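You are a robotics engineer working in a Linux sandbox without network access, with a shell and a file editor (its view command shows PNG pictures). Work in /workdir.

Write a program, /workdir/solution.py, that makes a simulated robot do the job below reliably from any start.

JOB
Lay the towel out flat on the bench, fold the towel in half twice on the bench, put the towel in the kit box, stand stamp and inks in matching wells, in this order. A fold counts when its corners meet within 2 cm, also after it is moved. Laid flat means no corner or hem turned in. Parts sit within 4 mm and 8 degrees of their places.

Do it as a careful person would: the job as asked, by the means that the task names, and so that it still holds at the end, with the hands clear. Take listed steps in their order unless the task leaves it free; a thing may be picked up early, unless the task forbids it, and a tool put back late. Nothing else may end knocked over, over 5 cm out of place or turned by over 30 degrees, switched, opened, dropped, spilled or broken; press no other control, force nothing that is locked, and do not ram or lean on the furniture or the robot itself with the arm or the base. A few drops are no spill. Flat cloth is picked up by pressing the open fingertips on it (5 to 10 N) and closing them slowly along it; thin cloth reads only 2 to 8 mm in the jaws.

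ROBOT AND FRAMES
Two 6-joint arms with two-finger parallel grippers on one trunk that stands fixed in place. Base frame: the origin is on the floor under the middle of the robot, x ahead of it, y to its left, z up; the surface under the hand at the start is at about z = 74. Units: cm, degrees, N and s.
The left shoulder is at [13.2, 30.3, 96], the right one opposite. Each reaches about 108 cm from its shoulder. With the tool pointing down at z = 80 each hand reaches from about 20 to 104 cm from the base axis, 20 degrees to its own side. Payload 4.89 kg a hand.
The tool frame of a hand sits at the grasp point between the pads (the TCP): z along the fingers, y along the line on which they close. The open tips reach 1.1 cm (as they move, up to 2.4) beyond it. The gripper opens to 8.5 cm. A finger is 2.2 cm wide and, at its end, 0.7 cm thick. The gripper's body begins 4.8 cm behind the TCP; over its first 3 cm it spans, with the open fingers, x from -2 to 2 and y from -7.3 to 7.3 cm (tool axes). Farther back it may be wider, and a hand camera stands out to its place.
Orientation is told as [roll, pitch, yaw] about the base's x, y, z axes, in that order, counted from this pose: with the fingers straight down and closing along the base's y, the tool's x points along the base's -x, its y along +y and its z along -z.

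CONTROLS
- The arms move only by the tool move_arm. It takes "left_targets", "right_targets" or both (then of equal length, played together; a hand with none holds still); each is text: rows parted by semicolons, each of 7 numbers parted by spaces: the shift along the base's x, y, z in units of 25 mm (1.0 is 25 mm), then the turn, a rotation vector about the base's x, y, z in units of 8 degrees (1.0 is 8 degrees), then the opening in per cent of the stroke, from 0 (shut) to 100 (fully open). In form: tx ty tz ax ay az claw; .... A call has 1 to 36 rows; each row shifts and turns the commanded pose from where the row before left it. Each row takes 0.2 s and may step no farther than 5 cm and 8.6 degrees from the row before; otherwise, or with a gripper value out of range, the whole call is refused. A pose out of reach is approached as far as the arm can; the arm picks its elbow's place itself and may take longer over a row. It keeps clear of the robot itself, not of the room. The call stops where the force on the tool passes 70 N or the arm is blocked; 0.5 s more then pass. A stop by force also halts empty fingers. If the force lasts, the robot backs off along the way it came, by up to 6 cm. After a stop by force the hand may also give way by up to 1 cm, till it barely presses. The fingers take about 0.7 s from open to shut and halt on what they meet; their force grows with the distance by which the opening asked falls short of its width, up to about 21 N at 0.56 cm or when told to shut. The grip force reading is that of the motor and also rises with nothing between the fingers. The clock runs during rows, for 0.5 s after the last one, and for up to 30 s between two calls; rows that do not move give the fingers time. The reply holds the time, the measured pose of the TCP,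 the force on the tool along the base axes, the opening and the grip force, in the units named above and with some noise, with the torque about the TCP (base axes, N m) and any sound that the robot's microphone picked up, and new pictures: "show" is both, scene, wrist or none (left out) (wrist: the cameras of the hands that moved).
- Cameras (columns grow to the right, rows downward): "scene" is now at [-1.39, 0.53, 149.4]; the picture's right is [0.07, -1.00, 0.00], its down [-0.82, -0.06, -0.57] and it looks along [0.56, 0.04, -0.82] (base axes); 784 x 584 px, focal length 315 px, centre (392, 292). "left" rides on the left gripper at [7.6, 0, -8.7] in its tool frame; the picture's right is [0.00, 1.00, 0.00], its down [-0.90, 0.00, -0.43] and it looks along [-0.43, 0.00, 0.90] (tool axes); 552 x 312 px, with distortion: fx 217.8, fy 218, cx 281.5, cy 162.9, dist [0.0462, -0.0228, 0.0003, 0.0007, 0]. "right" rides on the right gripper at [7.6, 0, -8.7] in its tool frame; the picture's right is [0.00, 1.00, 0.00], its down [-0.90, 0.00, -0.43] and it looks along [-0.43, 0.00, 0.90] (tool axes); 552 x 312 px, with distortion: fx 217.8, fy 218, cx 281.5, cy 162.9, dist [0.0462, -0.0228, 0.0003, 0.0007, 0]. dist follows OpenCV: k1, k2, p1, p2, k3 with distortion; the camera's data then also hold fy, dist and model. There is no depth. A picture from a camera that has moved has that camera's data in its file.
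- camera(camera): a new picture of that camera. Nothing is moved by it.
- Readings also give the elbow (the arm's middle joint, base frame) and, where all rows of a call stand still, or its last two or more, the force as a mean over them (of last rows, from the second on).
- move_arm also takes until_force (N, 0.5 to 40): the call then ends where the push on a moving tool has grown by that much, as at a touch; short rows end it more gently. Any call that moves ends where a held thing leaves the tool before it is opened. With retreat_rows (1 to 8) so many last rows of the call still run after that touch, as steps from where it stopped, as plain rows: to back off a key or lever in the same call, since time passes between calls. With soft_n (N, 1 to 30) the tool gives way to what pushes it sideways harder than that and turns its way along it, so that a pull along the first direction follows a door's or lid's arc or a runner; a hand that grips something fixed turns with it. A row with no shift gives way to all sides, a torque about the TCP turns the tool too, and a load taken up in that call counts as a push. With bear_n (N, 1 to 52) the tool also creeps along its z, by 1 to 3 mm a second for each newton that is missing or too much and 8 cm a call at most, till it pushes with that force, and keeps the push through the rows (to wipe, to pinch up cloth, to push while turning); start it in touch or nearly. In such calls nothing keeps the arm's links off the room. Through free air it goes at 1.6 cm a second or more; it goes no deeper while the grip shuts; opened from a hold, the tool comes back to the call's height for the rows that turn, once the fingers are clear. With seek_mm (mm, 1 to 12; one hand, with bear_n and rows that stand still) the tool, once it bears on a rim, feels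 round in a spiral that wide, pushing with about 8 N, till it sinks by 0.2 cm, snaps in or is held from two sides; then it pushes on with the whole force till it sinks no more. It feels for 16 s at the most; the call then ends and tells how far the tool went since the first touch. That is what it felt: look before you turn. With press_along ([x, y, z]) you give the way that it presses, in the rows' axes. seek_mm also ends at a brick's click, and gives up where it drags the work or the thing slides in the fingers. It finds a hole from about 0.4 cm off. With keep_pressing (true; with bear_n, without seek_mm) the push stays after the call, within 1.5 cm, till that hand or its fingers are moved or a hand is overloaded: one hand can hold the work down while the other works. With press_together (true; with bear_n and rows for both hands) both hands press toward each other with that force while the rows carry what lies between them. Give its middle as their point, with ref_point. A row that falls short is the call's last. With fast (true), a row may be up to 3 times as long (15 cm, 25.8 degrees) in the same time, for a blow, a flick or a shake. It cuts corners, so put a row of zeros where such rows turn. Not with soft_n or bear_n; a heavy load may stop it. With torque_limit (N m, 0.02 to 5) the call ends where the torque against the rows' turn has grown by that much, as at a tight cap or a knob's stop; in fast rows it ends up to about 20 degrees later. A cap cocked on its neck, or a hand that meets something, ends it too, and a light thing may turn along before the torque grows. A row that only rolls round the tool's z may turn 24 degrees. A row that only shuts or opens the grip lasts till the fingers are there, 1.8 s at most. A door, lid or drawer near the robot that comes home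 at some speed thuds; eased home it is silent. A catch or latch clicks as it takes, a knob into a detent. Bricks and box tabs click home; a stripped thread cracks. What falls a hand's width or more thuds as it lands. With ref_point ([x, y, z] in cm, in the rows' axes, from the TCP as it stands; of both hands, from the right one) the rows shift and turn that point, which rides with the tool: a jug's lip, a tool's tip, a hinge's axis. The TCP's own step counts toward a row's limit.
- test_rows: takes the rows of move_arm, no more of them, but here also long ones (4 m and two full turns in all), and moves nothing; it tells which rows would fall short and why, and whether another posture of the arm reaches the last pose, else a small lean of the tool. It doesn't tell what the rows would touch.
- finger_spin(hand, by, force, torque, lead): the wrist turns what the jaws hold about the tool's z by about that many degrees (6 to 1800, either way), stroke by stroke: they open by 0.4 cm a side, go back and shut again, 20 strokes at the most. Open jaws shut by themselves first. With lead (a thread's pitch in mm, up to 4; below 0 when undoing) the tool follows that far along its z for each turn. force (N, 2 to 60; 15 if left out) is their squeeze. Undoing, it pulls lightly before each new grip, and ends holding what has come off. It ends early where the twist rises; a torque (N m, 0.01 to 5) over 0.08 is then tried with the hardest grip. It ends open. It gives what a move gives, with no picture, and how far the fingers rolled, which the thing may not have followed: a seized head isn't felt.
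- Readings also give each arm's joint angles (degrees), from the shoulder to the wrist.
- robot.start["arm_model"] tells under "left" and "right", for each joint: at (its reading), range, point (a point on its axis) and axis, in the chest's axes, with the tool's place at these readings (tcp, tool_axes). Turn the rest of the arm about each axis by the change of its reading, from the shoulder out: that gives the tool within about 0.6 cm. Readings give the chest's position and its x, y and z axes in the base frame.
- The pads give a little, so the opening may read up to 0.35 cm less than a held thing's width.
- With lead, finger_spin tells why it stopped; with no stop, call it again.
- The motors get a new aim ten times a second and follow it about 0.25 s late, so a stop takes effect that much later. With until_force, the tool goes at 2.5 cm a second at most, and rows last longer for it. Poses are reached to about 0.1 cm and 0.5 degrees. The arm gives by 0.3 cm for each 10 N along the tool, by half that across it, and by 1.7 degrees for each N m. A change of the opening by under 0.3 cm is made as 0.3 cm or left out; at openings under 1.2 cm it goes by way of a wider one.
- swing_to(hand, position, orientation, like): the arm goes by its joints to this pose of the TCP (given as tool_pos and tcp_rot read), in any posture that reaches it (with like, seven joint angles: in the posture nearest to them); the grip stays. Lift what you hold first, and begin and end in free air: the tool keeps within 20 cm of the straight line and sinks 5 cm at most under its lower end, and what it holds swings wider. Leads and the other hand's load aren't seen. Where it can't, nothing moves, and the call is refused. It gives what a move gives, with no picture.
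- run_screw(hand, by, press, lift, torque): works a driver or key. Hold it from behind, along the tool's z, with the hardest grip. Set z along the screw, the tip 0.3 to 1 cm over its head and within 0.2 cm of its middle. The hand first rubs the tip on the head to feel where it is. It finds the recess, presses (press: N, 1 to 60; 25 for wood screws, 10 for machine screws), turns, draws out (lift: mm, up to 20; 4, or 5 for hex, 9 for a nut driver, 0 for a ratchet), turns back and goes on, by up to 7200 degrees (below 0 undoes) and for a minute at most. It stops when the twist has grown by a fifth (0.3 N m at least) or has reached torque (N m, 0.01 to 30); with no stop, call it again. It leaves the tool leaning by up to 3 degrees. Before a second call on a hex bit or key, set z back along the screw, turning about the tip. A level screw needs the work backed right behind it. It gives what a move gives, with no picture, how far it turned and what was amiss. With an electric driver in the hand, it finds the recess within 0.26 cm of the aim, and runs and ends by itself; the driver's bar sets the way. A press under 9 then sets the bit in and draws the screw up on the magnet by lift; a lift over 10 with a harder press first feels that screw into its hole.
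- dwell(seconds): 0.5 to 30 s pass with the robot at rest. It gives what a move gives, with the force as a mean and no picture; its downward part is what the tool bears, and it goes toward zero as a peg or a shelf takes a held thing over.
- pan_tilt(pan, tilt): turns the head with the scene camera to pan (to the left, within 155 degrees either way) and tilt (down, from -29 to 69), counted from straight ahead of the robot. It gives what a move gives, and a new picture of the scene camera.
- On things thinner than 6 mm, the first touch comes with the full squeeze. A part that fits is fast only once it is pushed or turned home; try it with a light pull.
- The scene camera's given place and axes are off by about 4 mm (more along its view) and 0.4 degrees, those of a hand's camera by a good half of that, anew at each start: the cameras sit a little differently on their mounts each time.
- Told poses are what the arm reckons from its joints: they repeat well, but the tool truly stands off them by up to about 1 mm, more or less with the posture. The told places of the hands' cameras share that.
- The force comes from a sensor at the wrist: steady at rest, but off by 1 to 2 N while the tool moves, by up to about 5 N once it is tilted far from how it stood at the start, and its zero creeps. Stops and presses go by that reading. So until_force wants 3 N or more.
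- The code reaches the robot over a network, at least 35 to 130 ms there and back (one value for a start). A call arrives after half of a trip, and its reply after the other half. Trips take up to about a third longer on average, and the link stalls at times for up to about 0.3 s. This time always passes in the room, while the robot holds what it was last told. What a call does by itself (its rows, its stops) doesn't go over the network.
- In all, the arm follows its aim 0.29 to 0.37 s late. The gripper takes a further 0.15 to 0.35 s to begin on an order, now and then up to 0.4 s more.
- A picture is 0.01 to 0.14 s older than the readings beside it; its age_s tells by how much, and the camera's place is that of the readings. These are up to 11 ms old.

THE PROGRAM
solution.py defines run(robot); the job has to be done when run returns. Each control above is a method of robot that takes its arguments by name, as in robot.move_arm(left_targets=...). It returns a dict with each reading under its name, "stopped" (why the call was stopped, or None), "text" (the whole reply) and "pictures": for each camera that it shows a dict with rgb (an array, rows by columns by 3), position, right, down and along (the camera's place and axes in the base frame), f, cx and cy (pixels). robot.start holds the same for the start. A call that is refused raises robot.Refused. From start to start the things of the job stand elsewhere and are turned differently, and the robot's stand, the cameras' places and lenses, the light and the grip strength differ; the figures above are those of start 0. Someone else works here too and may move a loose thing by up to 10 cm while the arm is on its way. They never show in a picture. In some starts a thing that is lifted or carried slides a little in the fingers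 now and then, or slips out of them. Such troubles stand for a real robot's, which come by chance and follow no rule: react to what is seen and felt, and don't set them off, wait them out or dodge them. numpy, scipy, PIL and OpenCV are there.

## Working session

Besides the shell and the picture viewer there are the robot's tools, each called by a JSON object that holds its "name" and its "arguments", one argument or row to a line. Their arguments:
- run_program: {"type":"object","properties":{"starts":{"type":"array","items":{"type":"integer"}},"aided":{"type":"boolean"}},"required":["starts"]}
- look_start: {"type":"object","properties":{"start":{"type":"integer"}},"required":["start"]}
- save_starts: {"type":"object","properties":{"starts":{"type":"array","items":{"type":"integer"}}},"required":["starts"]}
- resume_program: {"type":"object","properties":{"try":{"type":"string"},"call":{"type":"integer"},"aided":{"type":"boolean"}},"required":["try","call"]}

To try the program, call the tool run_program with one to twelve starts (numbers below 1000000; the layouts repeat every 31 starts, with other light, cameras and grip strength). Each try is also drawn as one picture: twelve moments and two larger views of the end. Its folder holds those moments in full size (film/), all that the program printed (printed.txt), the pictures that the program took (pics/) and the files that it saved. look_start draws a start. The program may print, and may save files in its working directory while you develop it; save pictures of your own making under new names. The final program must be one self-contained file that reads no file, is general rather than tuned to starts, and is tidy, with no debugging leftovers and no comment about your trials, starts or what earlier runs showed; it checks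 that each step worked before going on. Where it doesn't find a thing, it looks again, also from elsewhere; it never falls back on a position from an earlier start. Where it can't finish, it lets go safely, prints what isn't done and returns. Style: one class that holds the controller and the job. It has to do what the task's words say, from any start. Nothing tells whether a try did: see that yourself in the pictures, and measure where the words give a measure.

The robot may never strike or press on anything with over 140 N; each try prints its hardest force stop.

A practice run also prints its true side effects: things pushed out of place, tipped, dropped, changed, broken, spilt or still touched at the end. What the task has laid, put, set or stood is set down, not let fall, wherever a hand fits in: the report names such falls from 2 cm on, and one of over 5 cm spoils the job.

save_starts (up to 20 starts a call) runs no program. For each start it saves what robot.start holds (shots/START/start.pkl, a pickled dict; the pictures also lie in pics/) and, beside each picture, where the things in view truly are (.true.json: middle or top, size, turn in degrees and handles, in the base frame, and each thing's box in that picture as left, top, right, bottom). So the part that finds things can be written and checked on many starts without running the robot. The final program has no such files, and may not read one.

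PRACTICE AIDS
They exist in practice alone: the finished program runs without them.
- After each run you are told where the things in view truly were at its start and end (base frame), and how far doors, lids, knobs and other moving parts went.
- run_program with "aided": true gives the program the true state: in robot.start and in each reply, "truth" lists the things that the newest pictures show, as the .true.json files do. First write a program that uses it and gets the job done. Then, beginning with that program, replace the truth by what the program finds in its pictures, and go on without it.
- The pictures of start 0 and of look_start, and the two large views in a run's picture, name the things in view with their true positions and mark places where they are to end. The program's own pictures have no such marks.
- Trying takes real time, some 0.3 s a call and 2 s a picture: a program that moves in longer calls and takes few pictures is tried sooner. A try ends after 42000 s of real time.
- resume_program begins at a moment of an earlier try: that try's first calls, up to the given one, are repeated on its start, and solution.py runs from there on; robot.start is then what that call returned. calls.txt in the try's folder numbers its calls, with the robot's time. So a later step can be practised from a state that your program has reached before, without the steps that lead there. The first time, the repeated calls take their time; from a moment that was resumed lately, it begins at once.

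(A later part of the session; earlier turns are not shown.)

View /workdir/tmp/a.png

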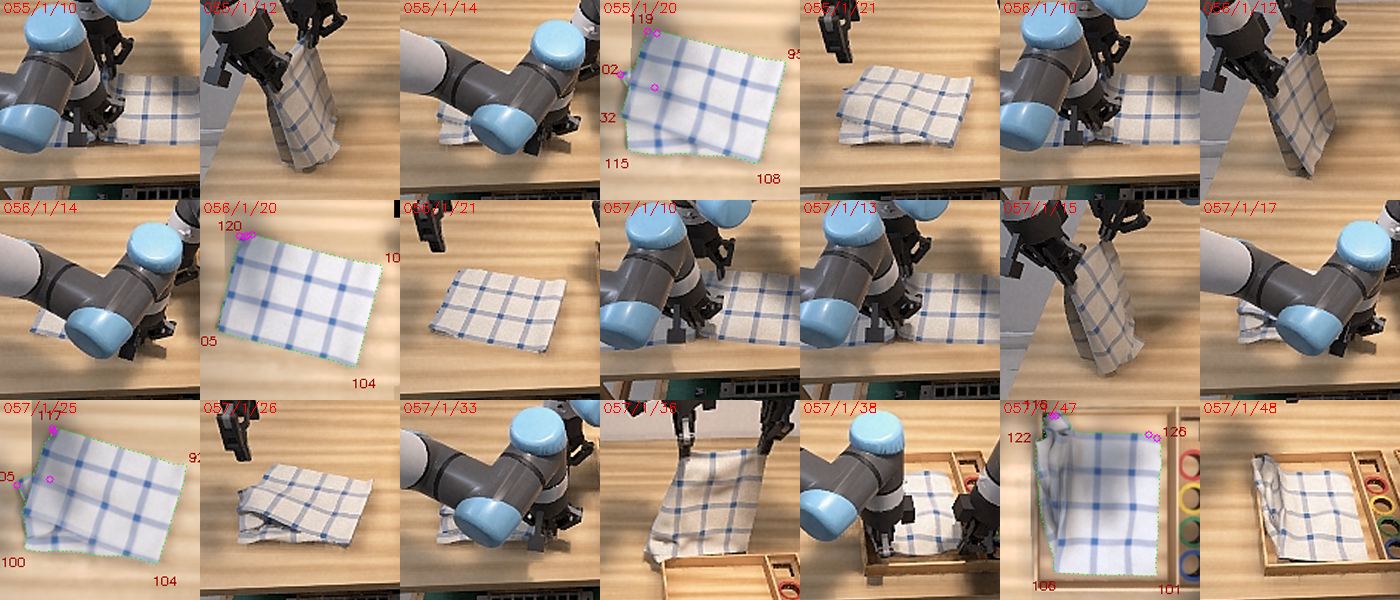

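```bash
cd /workdir && cp -r src tmp/src_057 && cat src/60_fold.py && cat dev/gaps.py && cat dev/r.py && cat dev/v.sh && cat dev/x.py
```

```text
    # ------------------------------------------------------------------ folding and boxing
    # Both hands pinch up the ends of a crease and lift it, so that the two halves hang side by
    # side.  Drawn along as they come down, the hems trail out evenly and lie on each other.

    def inspect(self, long, short, tolerance):
        """The outline of the folded towel, which has to be a clean rectangle of this size."""
        shape = self.find_towel(20 + 0.68 * long)
        if min(max(self.misfit(shape, *size)) for size in permutations((long, short))) > tolerance:
            raise RuntimeError("the towel's corners don't meet")
        return shape

    def crease_of(self, shape, heading, share):
        """The line across the towel that lies this share of its length ahead of its middle."""
        corners = self.box_round(shape).corners
        sides = np.roll(corners, -1, axis=0) - corners
        sides = (sides - np.roll(sides, 2, axis=0)) / 2
        heading += self.wrap(self.heading(max(sides, key=np.linalg.norm)) - heading, 90)
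        length, width = ((sides @ self.toward(heading + turn)).max() for turn in (0, 90))
        return SimpleNamespace(middle=corners.mean(axis=0) + share * length * self.toward(heading),
                               heading=heading, span=width - 2 * GRIP_INSET,
                               drop=(0.5 + share) * length - RIDGE_OPENING / 2)

    def halve(self, shape, heading, layers):
        """Fold the towel in half across a heading.  Gives the heading of the crease from the hems."""
        crease = self.crease_of(shape, heading, 0.0)
        return self.lift_and_lay(crease, self.berths_for(crease, layers), layers)

    def box_towel(self, heading, tolerance):
        """Lift the folded towel by its last crease into the bay, and see that it lies inside."""
        self.find_box()
        self.mark_obstacles()
        crease = self.crease_of(self.inspect(PAD_LONG, PAD_SHORT, tolerance), heading, CREASE_SHARE)
        berths = [SimpleNamespace(end=self.box.bay + BAY_REACH * way, heading=self.heading(way),
                                  floor=TRAY_Z, profile=BAY_LANDING, trouble=0.0)
                  for way in (-self.box.along, self.box.along)]
        self.lift_and_lay(crease, berths, 4)
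        self.find_box()
        shape = self.inspect(PAD_LONG, PAD_SHORT, tolerance)
        if self.depth_in_bay(shape.outline).min() < -1.0:
            raise RuntimeError("the towel hangs over the wall of the box")

    def berths_for(self, crease, layers):
        """Free places on the bench to lay a crease, where both hands can pinch the towel anew."""
        ends = self.bench.grid.points[::3, ::3, :2].reshape(-1, 2)
        ends = ends[np.linalg.norm(ends - crease.middle, axis=1) < 45]
        run, berths = crease.drop + DRAG, []
        for turn in range(-180, 180, 15):
            way, along = self.toward(crease.heading + turn), self.toward(crease.heading + turn + 90)
            rim = (RIM * [run + 2, crease.span + 2 * GRIP_INSET] - [run / 2 - 1, 0]) @ [way, along]
            again = ends - (layers == 2) * (crease.drop / 2 - 1) * way
            margins = [self.elbow_room(ends[:, None] + rim).min(axis=1) - 2.5]
            for hand, arm in self.arms.items():
                own = ends + SIDE[hand] * along[1] * crease.span / 2 * along - arm.base[:2]
                spans = np.linalg.norm([own, own - run * way], axis=2)
                margins += [*0.6 * (100 - spans), *0.6 * (spans - 32),
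                            0.5 * (92 - np.linalg.norm(again - arm.base[:2], axis=1))]
            trouble = (np.exp(-0.6 * np.array(margins)).sum(axis=0)
                       + np.linalg.norm(ends - run * way - crease.middle, axis=1) / 300
                       + (self.wrap(turn, 180) / (45 * layers)) ** 2)
            best = trouble.argmin()
            berths.append(SimpleNamespace(end=ends[best], again=again[best], heading=crease.heading + turn,
                                          floor=BENCH_Z, profile=LANDING, trouble=trouble[best]))
        berths = sorted(berths, key=lambda berth: berth.trouble)[:10]
        for berth in berths:
            holds = self.holds_on(SimpleNamespace(middle=berth.again, span=PAD_SHORT - 2 * GRIP_INSET,
                                                  heading=berth.heading + 90 * (layers == 2)))
            berth.trouble += self.strain(holds[0]) / 2 if holds else 20
        return sorted(berths, key=lambda berth: berth.trouble)

    @staticmethod
    def strain(hold):
        return sum(grip.cost for grip in hold.values())

    def holds_on(self, crease):
        """The ways for both hands to stand on the ends of a crease, the most upright first."""
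        line, holds = np.array([*crease.middle, BENCH_Z + 1.0, crease.heading, 0.0]), []
        for side in (1, -1):
            ways = [[list(self.leanings(hand, SimpleNamespace(offset=side * SIDE[hand] * crease.span / 2,
                                                              turn=turn, pose=None), line))
                     for turn in (-90, 90)] for hand in HANDS]
            holds += [self.cheapest(dict(zip(HANDS, options)), RIDGE_OPENING) for options in product(*ways)]
        return sorted(filter(None, holds), key=self.strain)

    def leanings(self, hand, grip, line):
        """The ways to hold one end of a line (x, y, z, heading, wished tilt) after the grip's last pose.

        The fingers lean along the line, nearly as they pinched it, and tilt round it.
        """
        way = self.toward(line[3])
        along = self.leftward(way)
        if grip.pose is None:
            before = []
            options = [dict(lean=lean, pinched=lean, tilt=0, cost=(lean / 20) ** 2) for lean in range(-35, 36, 7)]
        else:
            before = [grip.pose]
            options = [dict(lean=grip.pinched + bend, tilt=tilt,
                            cost=(bend / 12) ** 2 + ((tilt - line[4]) / 45) ** 2 + ((tilt - grip.tilt) / 70) ** 2)
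                       for bend, tilt in product((0, -9, 9, -18, 18), grip.tilt + np.arange(-30, 31, 10))]
        for option in options:
            upright = self.at(line[:2] + grip.offset * along, line[2], line[3] + grip.turn, option["lean"] * along)
            tilting = self.turn_of(self.at(line, 0.0, 0.0, -option["tilt"] * way))
            pose = self.unwound(hand, self.pose_of(upright[:3], tilting * self.turn_of(upright)))
            if self.manageable(hand, pose, *before):
                yield self.changed(grip, pose=pose, **option)

    def flight(self, crease, berth, turn):
        """The lines by which a crease rises, turns by this much on its way, and lands on a berth."""
        way, heading = self.toward(berth.heading), crease.heading + turn
        sense = np.sign(way @ self.toward(heading))
        landing = [[*berth.end - (back * crease.drop + more_back) * way,
                    berth.floor + up * crease.drop + more_up, heading, sense * tilt]
                   for back, more_back, up, more_up, tilt in berth.profile]
        count = int(max(abs(turn) / 22, self.gap(crease.middle, landing[0]) / 14)) + 1
        lines = np.linspace([*crease.middle, 0.0, crease.heading, 0.0], landing[0], 4 * count + 1)
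        under = lines[:, :2] + np.multiply.outer(np.linspace(-0.5, 0.5, 7) * crease.span, self.toward(lines[:, 3] + 90).T)
        lines[:, 2] = ndimage.maximum_filter1d(self.ground(under, 3.5).max(axis=0), 7) + crease.drop + 2
        return np.vstack([lines[::4], landing])

    def plan_lift(self, crease, berths):
        """The easiest series of holds that takes a crease to one of these berths."""
        best = SimpleNamespace(cost=np.inf)
        for berth, hold in product(berths, self.holds_on(crease)):
            for turn in sorted(self.wrap(berth.heading - crease.heading + np.array([0, 180])), key=abs):
                holds, cost = [hold], berth.trouble + self.strain(hold) + (turn / 120) ** 2
                for line in self.flight(crease, berth, turn):
                    if cost > best.cost - 0.5 or abs(turn) > 150:
                        break
                    holds.append(self.cheapest({hand: list(self.leanings(hand, grip, line))
                                                for hand, grip in holds[-1].items()}, 1.0))
                    cost += self.strain(holds[-1]) / 3 if holds[-1] else np.inf
                    if not holds[-1]:
                        break
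                else:
                    if cost < best.cost:
                        best = SimpleNamespace(cost=cost, holds=holds, berth=berth)
        if best.cost == np.inf:
            raise RuntimeError("the two hands can't carry the towel from where it lies")
        return best

    def lift_and_lay(self, crease, berths, layers):
        """Pinch up a crease and lay it on a berth.  Gives the heading in which it was laid."""
        plan = self.plan_lift(crease, berths)
        paths = {hand: np.array([hold[hand].pose for hold in plan.holds]) for hand in HANDS}
        self.pinch_ridge({hand: path[0] for hand, path in paths.items()}, layers)
        stretch = TAUTNESS / 2 * (paths["left"] - paths["right"]) * [1, 1, 0, 0, 0, 0]
        paths = {hand: path + SIDE[hand] * stretch for hand, path in paths.items()}
        first = 1 - len(plan.berth.profile)
        self.carry({hand: path[1:first] for hand, path in paths.items()}, step=2.0, ease=6)
        self.carry({hand: path[first:] for hand, path in paths.items()}, step=LANDING_STEP, ease=3)
        self.release_ridge()
        self.towel_near = plan.berth.end - (crease.drop / 2 - 1) * self.toward(plan.berth.heading)
        return plan.berth.heading

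    def aside(self, hand, pose):
        """A pose above this one, and well away from the other hand."""
        return self.at(pose[:2] + 12 * self.unit(self.parked(hand)[:2] - self.parked(OTHER[hand])[:2]),
                       BENCH_Z + 13, pose[3], pose[4:6] / 2)

    def pinch_ridge(self, poses, layers):
        """Press the open fingertips of both hands on the cloth and gather it up between them."""
        self.travel({hand: self.aside(hand, pose) for hand, pose in poses.items()}, opening=RIDGE_OPENING)
        self.go({hand: [self.shifted(pose, z=BENCH_Z + z) for z in (9, 3.5)] for hand, pose in poses.items()})
        self.settle(poses)
        self.stroke(dict.fromkeys(HANDS, np.zeros(2)), 0.0, RIDGE_FORCE, (4, 9, 3))
        self.lift(HANDS, 3, step=1.0)
        if min(map(self.width, HANDS)) < FIRM:
            raise RuntimeError("a hand has not got hold of the towel")

    def release_ridge(self):
        """Open both hands, draw them back along the fingers, and part them."""
        self.set_jaws(HANDS, 1.8)
        poses = {hand: self.pose(hand) for hand in HANDS}
        self.move({hand: [pose - [*5.5 * self.fingers_of(pose), 0, 0, 0], self.aside(hand, pose)]
                   for hand, pose in poses.items()}, step=2.5)


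Dev.phase=''; PICS=True
def K_(j,tag):
    j.picture('scene')
    if 'towel' not in j.truth: return
    K=np.array(j.truth['towel']['own_corners']); l,r=j.pose('left')[:2],j.pose('right')[:2]; fr=j.toward(j.plan.berth.heading); m=j.plan.berth.end
    if j.holding(): m=(l+r)/2; n=j.leftward(j.unit(l-r)); e={h:j.plan.holds[-1][h].pose[:2] for h in HANDS}; fr=n*np.sign(j.leftward(e['left']-e['right'])@fr)
    A=np.array([[*fr,0],[*j.leftward(fr),0],[0,0,1]]); d=lambda a,b:round(float(np.linalg.norm((K[a]-K[b]))),1)
    log('>> K',j.phase+'.'+tag,j.n,str(r1((K-[*m,74.1])@A.T)).replace(' ',''),'|',d(0,3),d(1,2),*([d(0,1),d(2,3),d(0,2),d(1,3)] if d(0,1)<30 else []),'| top',round(j.truth['towel']['top_z']-74,1),'w',*[j.width(h) for h in HANDS])
def after(name,g):
    f=getattr(Dev,name)
    def wrapper(self,*a,**k):
        if name=='plan_lift': t=time.time()
        try: r=f(self,*a,**k)
        except RuntimeError:
            if self.phase and name in('carry','pinch_ridge'): K_(self,'fail')
            raise
        if self.phase: g(self,r,*a)
        return r
    setattr(Dev,name,wrapper)
I_=lambda v:str(np.round(v).astype(int).tolist()).replace(' ','')
def _plan(j,p,c,b):
    j.plan=p; j.leg=0; H=p.holds
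    log('>> PLAN %s>%s c%.1f span %.1f drop %.1f'%(r1([*c.middle,c.heading]),I_([*p.berth.end,p.berth.heading]),p.cost,c.span,c.drop),*[I_([H[0][h].turn])+I_([x[h].lean for x in H])+I_([x[h].tilt/10 for x in H]) for h in HANDS])
after('plan_lift',_plan); after('pinch_ridge',lambda j,*a:K_(j,'pin')); after('settle',lambda j,*a:hasattr(j,'plan') and 0)
after('carry',lambda j,*a:K_(j,'hang' if j.pose('left')[2]>80 else 'laid'))
def _seen(j,r,*a):
    if hasattr(j,'plan'): K_(j,'see')
after('find_towel',_seen)
def folds(j,shape):
    j.call('pan_tilt',pan=j.heading(j.site.centre+j.box.centre),tilt=48.)
    j.phase='f1'; h=j.halve(shape,j.site.angle,2); shape=j.inspect(TOWEL_LONG,PAD_SHORT,5)
    j.phase='f2'; h=j.halve(shape,h+90,4)
    j.phase='bx'; j.box_towel(h,5); log('>> BOXED',j.n,round(j.state['time']))

BOX=False; STOP=False; FIRST=None
def _pr(self,poses,layers):
    if FIRST is None or self.phase!='f2': return _pr0(self,poses,layers)
    self.travel({hand: self.aside(hand, pose) for hand, pose in poses.items()}, opening=RIDGE_OPENING)
    self.go({hand: [self.shifted(pose, z=BENCH_Z + z) for z in (9, 3.5)] for hand, pose in poses.items()})
    self.settle(poses); K=np.array(self.truth['towel']['own_corners']).mean(0); a,b=sorted(HANDS,key=lambda h:-self.gap(poses[h],K))
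    self.stroke({a:np.zeros(2)},0.0,RIDGE_FORCE,(4,9,3)); FIRST and self.lift([a],FIRST,step=1.0); K_(self,'one')
    self.stroke({b:np.zeros(2)},0.0,RIDGE_FORCE,(4,9,3)); self.move({h:[self.shifted(self.pose(h),z=77)] for h in HANDS},step=1.0); K_(self,'pin')
_pr0=Dev.pinch_ridge; Dev.pinch_ridge=_pr
@resumed
def run(j):
    j.limit=5000
    try:
        if j.key=='046_start1:71': j.towel_near=j.site.centre; folds(j,j.scan(j.find_towel()))
        else:
            j.towel_near=np.array(j.truth['towel']['centre'][:2]); shape=j.inspect(TOWEL_LONG,PAD_SHORT,5); j.phase='f2'; h=j.halve(shape,-90,4)
            if BOX: j.phase='bx'; j.box_towel(h,5); log('>> BOXED',j.n,round(j.state['time']))
            else: j.inspect(PAD_LONG,PAD_SHORT,9)
    except RuntimeError as e: log('>> ERR',j.n,str(e)[:100])
    print(''.join(l[3:] for l in open('log.txt') if l.startswith(('>> K','>> ERR'))))
#!/bin/bash
cd /workdir; echo "$1" > dev/v.py; dev/build.sh dev/harness.py dev/gaps.py dev/saved.py dev/r.py dev/v.py; date +%T

@guarded
def run(j):
    j.survey(); log('>> @site',j.site.centre,j.site.angle)
    for k in range(2):
        j.phase=''; shape=j.lay_flat(); v=[(44,20),(59,-24),(59,-14),(64,-9),(54,-19),(69,-24),(39,15),(49,25),(79,-14),(54,15),(49,-14),(64,-49)]; v=int(np.linalg.norm(v-j.box.centre,axis=1).argmin())+k
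        j.slack=(1.2,3.0)[v%2]; globals().update(CLASP_WING=(7.0,8.3)[v//2%2],CREASE_BITES=((2.2,3.0),(3.2,4.0))[(v+1)//2%2]); log('>> FLAT',j.n,'%d,s%s,W%s,b%s'%(j.state['time'],j.slack,CLASP_WING,CREASE_BITES[0]))
        try:
            j.phase='f1'; j.fold_lengthwise(shape)
            j.phase='f2'; h=j.fold_crosswise(4.5)
            j.phase='bx'; j.box_towel(h,5); log('>> BOXED',j.n,round(j.state['time']))
        except RuntimeError as e:
            log('>> ERR',j.n,str(e)[:100]); j.phase=''; j.put_down()
        j.laid=[]; j.phase=''
        if j.state['time']>400: return
        try:
            shape=j.find_towel()
            if shape.area<.6*TOWEL_AREA: j.fetch(shape)
        except RuntimeError: j.put_down()
class Late(Exception): pass
_ft=Dev.find_towel
def _limited(self,*a):
    if self.state['time']>(760 if self.phase else 520): raise Late()
    return _ft(self,*a)
Dev.find_towel=_limited
Dev.limit=800
Dev.smooth_out=lambda j,s,t:KitJob.smooth_out(j,s,t if j.state['time']<200 else 2.4)
```

```bash
cd /workdir && cat src/00_head.py src/10_arm.py
```

```text
"""Lay a towel flat, fold it twice, put it in the kit box, then seat the stamp and the inks.

Units are cm, degrees and N, in the base frame.  A hand's pose is six numbers: the point where
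its shut fingertips meet, its yaw, and its lean (a level vector toward which the fingers point,
as long as the angle by which they leave the vertical).
"""
from itertools import combinations, permutations, product
from types import SimpleNamespace

import cv2
import numpy as np
from scipy import ndimage
from scipy.spatial.transform import Rotation

HANDS = ("left", "right")
SIDE = {"left": 1.0, "right": -1.0}
OTHER = {"left": "right", "right": "left"}
NEAR, FAR = -1, 1               # the towel's two long sides, and the ways toward them

BENCH_Z = 74.0
STROKE = 8.5                    # widest opening of the jaws
TIP = 2.4                       # from the TCP to the shut fingertips
CAMERA_MOUNT = (-7.6, 0.0, 8.7 + TIP)   # a hand's camera, from its fingertips
FINGERTIP_HALVES = (0.9, 0.5)   # of the end face of the shut fingers
WRIST_RANGE = 168.0
MAX_LEAN = 42.0                 # at the bench; with more, the forearm comes down on things
TRUNK_FRONT = 26.0              # a wrist stays ahead of this
ARM_GAP = 2.5                   # least room between the two arms
ROOM = (15.0, 135.0, -105.0, 115.0)     # x and y bounds of the bench map
WOOD = np.array([1.17, 1.0, 0.815])     # the bench's colour in a balanced picture
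WOOD_WARMTH = 0.35

TOWEL_LONG, TOWEL_SHORT = 47.3, 34.4
TOWEL_AREA = TOWEL_LONG * TOWEL_SHORT
TOWEL_DIAGONAL = float(np.hypot(TOWEL_LONG, TOWEL_SHORT))
PAD_LONG, PAD_SHORT = TOWEL_LONG / 2, TOWEL_SHORT / 2      # the towel, folded twice
LAYER = 0.1                     # thickness of the cloth under a fingertip
FIRM = 0.135                    # jaws narrower than this hold cloth by its very edge
DOUBLED = 0.225                 # jaws wider than this hold more than one layer
OUTLINE_STEP = 0.2
RIM = np.array([(a, b) for a in np.linspace(-0.5, 0.5, 11) for b in np.linspace(-0.5, 0.5, 9)
                if 0.5 in (abs(a), abs(b))])        # points round a unit square
BITES = (2.6, 3.0, 3.8, 4.8)    # how much of a corner a pinch takes in, try after try
TRAIL_WIDTHS = (7, 10, 13, 14, 14, 12, 10, 8, 6)    # room beside a trailed towel, tail to head
FLING = ((-24, 0), (-16, 0), (-8, 0), (0, 0), (0, -2), (-7, -9), (-14, -17), (-17, -20))    # ahead, up
HOVER = 0.12                    # of a smoothing finger above the cloth
GRIP_INSET = 2.2                # of a pinch from the end of a crease
RIDGE_OPENING, RIDGE_FORCE = 4.6, 10
CREASE_SHARE = 0.49
TAUTNESS = 0.014                # by this share a carried crease is stretched
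DRAG = 8.0                      # of the hems over the bench as the towel comes down
BAY_REACH = 11.0                # from the middle of the bay to where the crease is let go
LANDING_STEP = 1.6
# Way still to go, and height: each a share of the hanging length and some cm.  Then the tilt.
LANDING = ((1, DRAG, 1, 2, 0), (1, DRAG - 2, 1, -1, 0), (1, -3.5, 1, -3.2, 10),
           (0.2, 0.5, 0.36, 0, 20), (0, 0, 0, 1.3, 20))
BAY_LANDING = ((1, 9, 1, 2, 0), (1, 0, 1, -0.5, 0), (0.2, 0.5, 0.36, 0, 0), (0, 0, 0, 1.5, 0))

WELL_PITCH, STAMP_PITCH = 5.4, 5.8
WELL_Z = BENCH_Z + 2.3          # top of the insert that holds the wells
RING_RADIUS = 2.47
CAP_RADIUS = 1.8
POT_HEIGHT = 4.9
STAMP_SIDE, BLOCK_HEIGHT, STAMP_HEIGHT = 3.8, 2.7, 6.3
KNOB_RADIUS = 1.28
TRAY_Z = BENCH_Z + 0.5          # floor of the tray, and of the box
BOX_HALF, BOX_DEPTH = 14.5, 3.1
BAY_HALVES = np.array([13.8, 10.5])     # of the box's compartment for the towel
INKS = ("red", "yellow", "green", "blue")
PART_HEIGHT = {"stamp": STAMP_HEIGHT, **dict.fromkeys(INKS, POT_HEIGHT)}
GRIP_HEIGHT = {"stamp": BLOCK_HEIGHT, **dict.fromkeys(INKS, 2.4)}    # fingertips above a part's foot


class KitJob:
    """Controls the two arms and carries out the job."""

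    def __init__(self, robot):
        self.robot = robot
        self.state = dict(robot.start)
        self.opening = {hand: self.state[hand + "_grip_width"] for hand in HANDS}
        self.arms = {hand: self.measure_arm(robot.start["arm_model"][hand]) for hand in HANDS}
        self.mount_error = {"left": np.zeros(3), "right": np.zeros(3), "scene": np.zeros(3)}
        self.wood_seen = {camera: [] for camera in self.mount_error}
        self.bench = None
        self.box = None
        self.parts = {}
        self.done = []
        self.site = None
        self.towel_near = None
        self.misses = []
        self.laid = []

    # ------------------------------------------------------------------ small geometry

    @staticmethod
    def changed(record, **fields):
        return SimpleNamespace(**{**vars(record), **fields})

    @staticmethod
    def unit(vector):
        vector = np.asarray(vector, float)
        return vector / np.maximum(np.linalg.norm(vector, axis=-1, keepdims=True), 1e-9)

    @staticmethod
    def heading(vector):
        return float(np.degrees(np.arctan2(vector[1], vector[0])))

    @staticmethod
    def toward(degrees):
        return np.array([np.cos(np.radians(degrees)), np.sin(np.radians(degrees))])

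    @staticmethod
    def leftward(vector):
        return np.array([-vector[1], vector[0]])

    @staticmethod
    def wrap(degrees, period=360.0):
        return (degrees + period / 2) % period - period / 2

    @staticmethod
    def gap(a, b):
        return float(np.linalg.norm(np.asarray(a)[:2] - np.asarray(b)[:2]))

    @staticmethod
    def at(point, z, yaw, lean=(0.0, 0.0)):
        return np.array([point[0], point[1], z, yaw, lean[0], lean[1]], float)

    @staticmethod
    def shifted(pose, by=(0.0, 0.0), z=None):
        pose = np.array(pose, float)
        pose[:2] += by
        if z is not None:
            pose[2] = z
        return pose

    @staticmethod
    def raised(pose, by):
        return pose + [0, 0, by, 0, 0, 0]

    def arc(self, first, last, profile):
        """Poses between two others, each given by its share of the way and its height."""
        return [self.shifted(first + share * (last - first), z=BENCH_Z + height)
                for share, height in profile]

    # ------------------------------------------------------------------ arm model

    def measure_arm(self, model):
        """Link lengths and offsets of one arm, from the robot's own description."""
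        points = np.array(model["point"]) + self.state["chest position"]
        normal = np.array(model["axis"][1])
        base, shoulder, _, elbow, wrist, _, flange = points

        def in_plane(vector):
            return np.linalg.norm(vector - normal * (vector @ normal))

        tcp = np.array(model["tcp"]) + self.state["chest position"]
        knuckle = (flange - wrist) @ model["axis"][5]
        return SimpleNamespace(
            base=base, upper=in_plane(elbow - shoulder), fore=in_plane(wrist - elbow),
            offset=(points[5] - base) @ normal, knuckle=abs(knuckle),
            hand=abs((tcp - wrist) @ model["axis"][6]) + TIP)

    @staticmethod
    def turn_of(pose):
        lean = Rotation.from_rotvec([pose[5], -pose[4], 0.0], degrees=True)
        return lean * Rotation.from_euler("z", pose[3], degrees=True)

    def fingers_of(self, pose):
        angle = np.radians(np.hypot(pose[4], pose[5]))
        return np.append(np.sin(angle) * self.unit(pose[4:6]), -np.cos(angle))

    def pose_of(self, tip, turn):
        fingers = turn.apply([0.0, 0.0, -1.0])
        lean = np.degrees(np.arccos(np.clip(-fingers[2], -1, 1))) * self.unit(fingers[:2])
        pose = self.at(tip, tip[2], 0.0, lean)
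        pose[3] = (self.turn_of(pose).inv() * turn).as_rotvec(degrees=True)[2]
        return pose

    def pose(self, hand):
        """The hand's present pose, with its yaw counted the way that the wrist can turn."""
        turn = Rotation.from_euler("xyz", self.state[hand + "_tcp_rot"], degrees=True)
        tip = self.state[hand + "_tool_pos"] + turn.apply([0.0, 0.0, -TIP])
        return self.unwound(hand, self.pose_of(tip, turn))

    def unwound(self, hand, pose):
        joints = self.posture(hand, pose)
        about = joints.bearing + joints.twist
        return self.at(pose, pose[2], about + self.wrap(pose[3] - about), pose[4:6])

    def posture(self, hand, pose):
        """Where the arm's joints are for a pose, and how much reach it has to spare."""
        arm = self.arms[hand]
        fingers = self.fingers_of(pose)
        knuckle = pose[:3] - arm.hand * fingers
        out = (knuckle - arm.base)[:2]
        skew = np.arcsin(np.clip(arm.offset / np.linalg.norm(out), -1, 1))
        bearing = self.heading(out) - np.degrees(skew)
        ahead = np.append(self.toward(bearing), 0.0)
        normal = np.append(self.toward(bearing + 90), 0.0)
        forward = self.unit(np.cross(fingers, normal))
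        corner = knuckle - arm.knuckle * forward
        wrist = corner - arm.offset * normal
        span = np.linalg.norm(wrist - arm.base)
        cosine = (arm.upper ** 2 + span ** 2 - arm.fore ** 2) / (2 * arm.upper * span)
        rise = np.arctan2(wrist[2] - arm.base[2], (wrist - arm.base) @ ahead)
        rise += np.arccos(np.clip(cosine, -1, 1))
        elbow = arm.base + arm.upper * (np.cos(rise) * ahead + [0.0, 0.0, np.sin(rise)])
        return SimpleNamespace(bearing=bearing, spare=arm.upper + arm.fore - span, elbow=elbow,
                               wrist=wrist, corner=corner, knuckle=knuckle,
                               inboard=arm.offset * normal,
                               cramped=span < 25 or (wrist - arm.base) @ ahead < 15,
                               twist=-self.heading(self.turn_of(pose).inv().apply(forward)))

    def reachable(self, hand, pose):
        return self.posture(hand, pose).spare >= 0.7

    def comfortable(self, hand, pose, spare=1.2):
        """Whether the arm takes a pose with room to spare, in its joints and from the wall."""
        joints = self.posture(hand, pose)
        return (joints.spare >= spare and abs(joints.twist) < WRIST_RANGE and not joints.cramped
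                and not self.overhang(hand, pose))

    def overhang(self, hand, pose):
        """By how much a hand is too near the bench's far edge, where a wall may stand."""
        if self.bench is None or pose[:2] @ self.bench.back < self.bench.depth - 35:
            return 0.0
        joints = self.posture(hand, pose)
        bulges = pose[:3] + self.turn_of(pose).apply([CAMERA_MOUNT, (0, 3, 8), (0, -3, 8)])
        bulges = np.vstack([bulges, joints.knuckle, joints.corner])
        return max((bulges[:, :2] @ self.bench.back).max() + 6.0 - self.bench.depth, 0.0)

    def allowed(self, hand, pose):
        """The nearest pose that is within reach and clear of the wall."""
        pose = self.leaned(hand, pose)
        excess = self.overhang(hand, pose)
        return self.shifted(pose, -excess * self.bench.back) if excess else pose

    def leaned(self, hand, pose, way=None):
        """The pose, leaning just as far as the arm needs (outward unless told), else drawn in."""
        if self.reachable(hand, pose):
            return pose
        outward = self.unit(pose[:2] - self.arms[hand].base[:2])
        way = outward if way is None else way
        along, most = pose[4:6] @ way, np.clip(MAX_LEAN + pose[2] - BENCH_Z - 2, MAX_LEAN, 76)
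        room = max(np.sqrt(max(along ** 2 + most ** 2 - pose[4:6] @ pose[4:6], 0)) - along, 0)

        def eased(amount):
            inward, lean = -max(amount - room, 0) * outward, min(amount, room) * way
            return pose + [*inward, 0, 0, *lean]

        low, high = 0.0, room + 30
        for _ in range(9):
            middle = (low + high) / 2
            low, high = (low, middle) if self.reachable(hand, eased(middle)) else (middle, high)
        return eased(high)

    def body(self, hand, pose, opening):
        """Spheres (x, y, z, radius) that cover the arm and its hand."""
        joints, base = self.posture(hand, pose), self.arms[hand].base
        turn = self.turn_of(pose)
        camera_side, closing, back = turn.apply([[-1, 0, 0], [0, 1, 0], [0, 0, 1]])
        tip, inboard = pose[:3], joints.inboard
        limbs = [(base + inboard, joints.elbow + inboard, 7.5),
                 (joints.elbow + inboard, joints.elbow, 7.5),
                 (joints.elbow, joints.wrist, 5.0),
                 (joints.wrist - 0.1 * inboard, joints.corner, 5.0),
                 (1.2 * joints.corner - 0.2 * joints.knuckle, joints.knuckle, 4.7),
                 (joints.knuckle + 2 * back, tip + 11 * back, 4.7),
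                 (tip + 11.5 * back - 2.5 * camera_side, tip + 12 * back + 8 * camera_side, 3.0)]
        for sign in (-1, 1):
            root = tip + 8 * back + sign * (2.5 + 0.3 * opening) * closing
            limbs.append((tip + back + sign * opening / 2 * closing, root, 2.2))
        spheres = []
        for start, end, radius in limbs:
            count = int(np.linalg.norm(end - start) / (0.6 * radius)) + 2
            spheres += [[*centre, radius] for centre in np.linspace(start, end, count)]
        return np.array(spheres)

    def headroom(self, pose, opening):
        """How far a hand, apart from its fingertips, stays above the bench and what is on it."""
        half = opening / 2
        outline = [(1.1, half + 1.3, 3.0), (2.0, half + 3.0, 5.0), (2.0, 6.4 + 0.22 * half, 8.5),
                   (4.3, 2.5, 11.0)]
        points = [(a * x, b * y, z) for x, y, z in outline for a in (-1, 1) for b in (-1, 1)]
        points += [(x, y, z) for x, z in ((-5.5, 10.0), (-9.8, 11.0)) for y in (-2.4, 2.4)]
        points = pose[:3] + self.turn_of(pose).apply(points)
        return float((points[:, 2] - self.ground(points, 1.0)).min())

    def ground(self, points, radius):
        """The height of what lies under these points, or this near to them."""
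        return np.select([self.depth_in_bay(points) > radius, self.depth_in_box(points) > -radius,
                          self.clearance(points) < radius, self.on_bench(points) > -radius],
                         [TRAY_Z, TRAY_Z + BOX_DEPTH, TRAY_Z + STAMP_HEIGHT, BENCH_Z])

    def manageable(self, hand, pose, before=None):
        """Whether the arm takes a pose clear of everything, without unwinding its wrist on the way."""
        joints = self.posture(hand, pose)
        if joints.spare < 0.9 or before is not None and abs(joints.twist - self.posture(hand, before).twist) > 180:
            return False
        bulges = np.array([joints.knuckle, joints.corner, joints.wrist])
        return (joints.knuckle[0] > TRUNK_FRONT and self.comfortable(hand, pose, 0.9)
                and (pose[2] > BENCH_Z + 15 or self.headroom(pose, 2.0) > 0.7
                     and (bulges[:, 2] - self.ground(bulges, 8.0)).min() > 9))

    def room_between(self, poses, opening=4.0):
        """The clear distance between the two arms at these poses."""
        return self.apart(*(self.body(hand, poses[hand], opening) for hand in HANDS))

    @staticmethod
    def apart(first, second):
        distance = np.linalg.norm(first[:, None, :3] - second[None, :, :3], axis=2)
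        return float((distance - first[:, None, 3] - second[None, :, 3]).min())

    def cheapest(self, options, opening):
        """Of each hand's options (a pose and a cost), the best that keep the arms apart, or None."""
        bodies = {}
        for choice in sorted(product(*options.values()), key=lambda both: sum(o.cost for o in both)):
            for hand, option in zip(options, choice):
                if id(option) not in bodies:
                    bodies[id(option)] = self.body(hand, option.pose, opening)
            if len(choice) == 1 or self.apart(*(bodies[id(option)] for option in choice)) > ARM_GAP:
                return dict(zip(options, choice))
        return None

    # ------------------------------------------------------------------ motion

    def call(self, control, **arguments):
        reply = getattr(self.robot, control)(**arguments)
        self.state.update(reply)
        return reply

    def send(self, rows, **options):
        targets = {hand + "_targets": "; ".join(" ".join(f"{value:.4f}" for value in row)
                                                for row in own) for hand, own in rows.items()}
        return self.call("move_arm", **targets, **options)

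    def rows_along(self, hand, poses):
        turns = Rotation.concatenate([self.turn_of(pose) for pose in poses])
        tcp = poses[:, :3] - TIP * turns.apply([0.0, 0.0, -1.0])
        steps = (turns[1:] * turns[:-1].inv()).as_rotvec(degrees=True)
        claw = np.full(len(steps), np.clip(100 * self.opening[hand] / STROKE, 0, 100))
        return np.column_stack([np.diff(tcp, axis=0) / 2.5, steps / 8, claw])

    def timed(self, paths, step, ease):
        """Turn waypoints into one pose a row, in step for both hands and smoothed over `ease`."""
        routes = {}
        for hand, waypoints in paths.items():
            stops = [self.pose(hand)]
            stops += [self.unwound(hand, self.allowed(hand, pose)) for pose in waypoints]
            legs = [np.linspace(a, b, 13)[1:] for a, b in zip(stops, stops[1:])]
            routes[hand] = np.array(stops[:1] + [self.allowed(hand, p) for p in np.vstack(legs)])
        effort = 1e-6
        for hand, route in routes.items():
            rows = self.rows_along(hand, route)
            effort = np.maximum(effort, np.linalg.norm(rows[:, :3], axis=1) * 2.5 / step)
            effort = np.maximum(effort, np.linalg.norm(rows[:, 3:6], axis=1))
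        clock = np.concatenate([[0.0], np.cumsum(effort)])
        ticks = np.linspace(0.0, clock[-1], int(np.ceil(clock[-1])) + 1)
        ticks = np.pad(ticks, ease - 1, mode="edge")
        window = np.ones(ease) / ease
        return {hand: np.column_stack([np.convolve(np.interp(ticks, clock, column), window, "valid")
                                       for column in route.T]) for hand, route in routes.items()}

    def move(self, paths, step=4.5, ease=2, opening=None, **options):
        """Lead each hand through its waypoints.  True if nothing stopped it and it got there."""
        if opening is not None:
            self.opening.update({hand: opening for hand in paths})
        routes = self.timed(paths, step, ease)
        for first in range(0, len(next(iter(routes.values()))) - 1, 35):
            rows = {}
            for hand, route in routes.items():
                part = route[first + 1:first + 36]
                part = part + np.outer(np.linspace(1, 0, len(part) + 1)[1:],
                                       self.pose(hand) - route[first])
                rows[hand] = self.rows_along(hand, np.vstack([self.pose(hand), part, part[-1]]))
            try:
                if self.send(rows, **options)["stopped"]:
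                    return False
            except self.robot.Refused:
                return False
        return all(np.linalg.norm(self.pose(hand)[:3] - route[-1, :3]) < 1.5
                   for hand, route in routes.items())

    def play(self, paths, counts, **options):
        """Lead each hand through its waypoints in one call, with so many rows to each."""
        clock, rows = np.cumsum([0, *counts]), {}
        for hand, path in paths.items():
            columns = [np.interp(range(clock[-1] + 1), clock, column)
                       for column in np.vstack([self.pose(hand), path]).T]
            rows[hand] = self.rows_along(hand, np.column_stack(columns))
        return self.send(rows, **options)

    def go(self, paths, **options):
        """A move that has to arrive."""
        if not self.move(paths, **options):
            raise RuntimeError(self.state["stopped"] or "a hand did not get to its place")

    def set_jaws(self, hands, opening):
        self.opening.update({hand: opening for hand in hands})
        self.send({hand: [[0, 0, 0, 0, 0, 0, 100 * opening / STROKE]] for hand in hands})

    def width(self, hand):
        return self.state[hand + "_grip_width"]

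    def risen(self, hand, z):
        """The hand's pose, upright and at least this high."""
        pose = self.pose(hand)
        return self.at(pose, max(pose[2], z), pose[3])

    def travel(self, goals, over=BENCH_Z + 12, **options):
        """Take empty hands to their goals, high enough to pass over all that is on the bench."""
        def paths():
            return {hand: [self.risen(hand, over), self.shifted(goal, z=max(goal[2], over)), goal]
                    for hand, goal in goals.items()}

        if len(goals) == 1:
            self.make_way(*paths().popitem())
        if not self.move(paths(), **options):
            if self.state["stopped"]:
                raise RuntimeError(self.state["stopped"])
            self.park(*(hand for hand in HANDS if hand not in self.holding()))
            self.go(paths(), **options)

    def make_way(self, hand, waypoints):
        """Park the idle arm if it stands in the way of the working one."""
        idle, stops = OTHER[hand], [self.pose(hand), *waypoints]
        poses = np.vstack([np.linspace(a, b, 5) for a, b in zip(stops, stops[1:])])
        room = min(self.room_between({hand: self.leaned(hand, pose), idle: self.pose(idle)}, STROKE)
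                   for pose in poses)
        if room < 6 and idle not in self.holding():
            self.park(idle)

    def parked(self, hand):
        aside = 14.0 if hand == "left" else 4.0
        return self.at(self.arms[hand].base[:2] + [42.0, aside], BENCH_Z + 26, 0.0)

    def park(self, *hands):
        self.go({hand: [self.risen(hand, BENCH_Z + 14), self.parked(hand)] for hand in hands})
```

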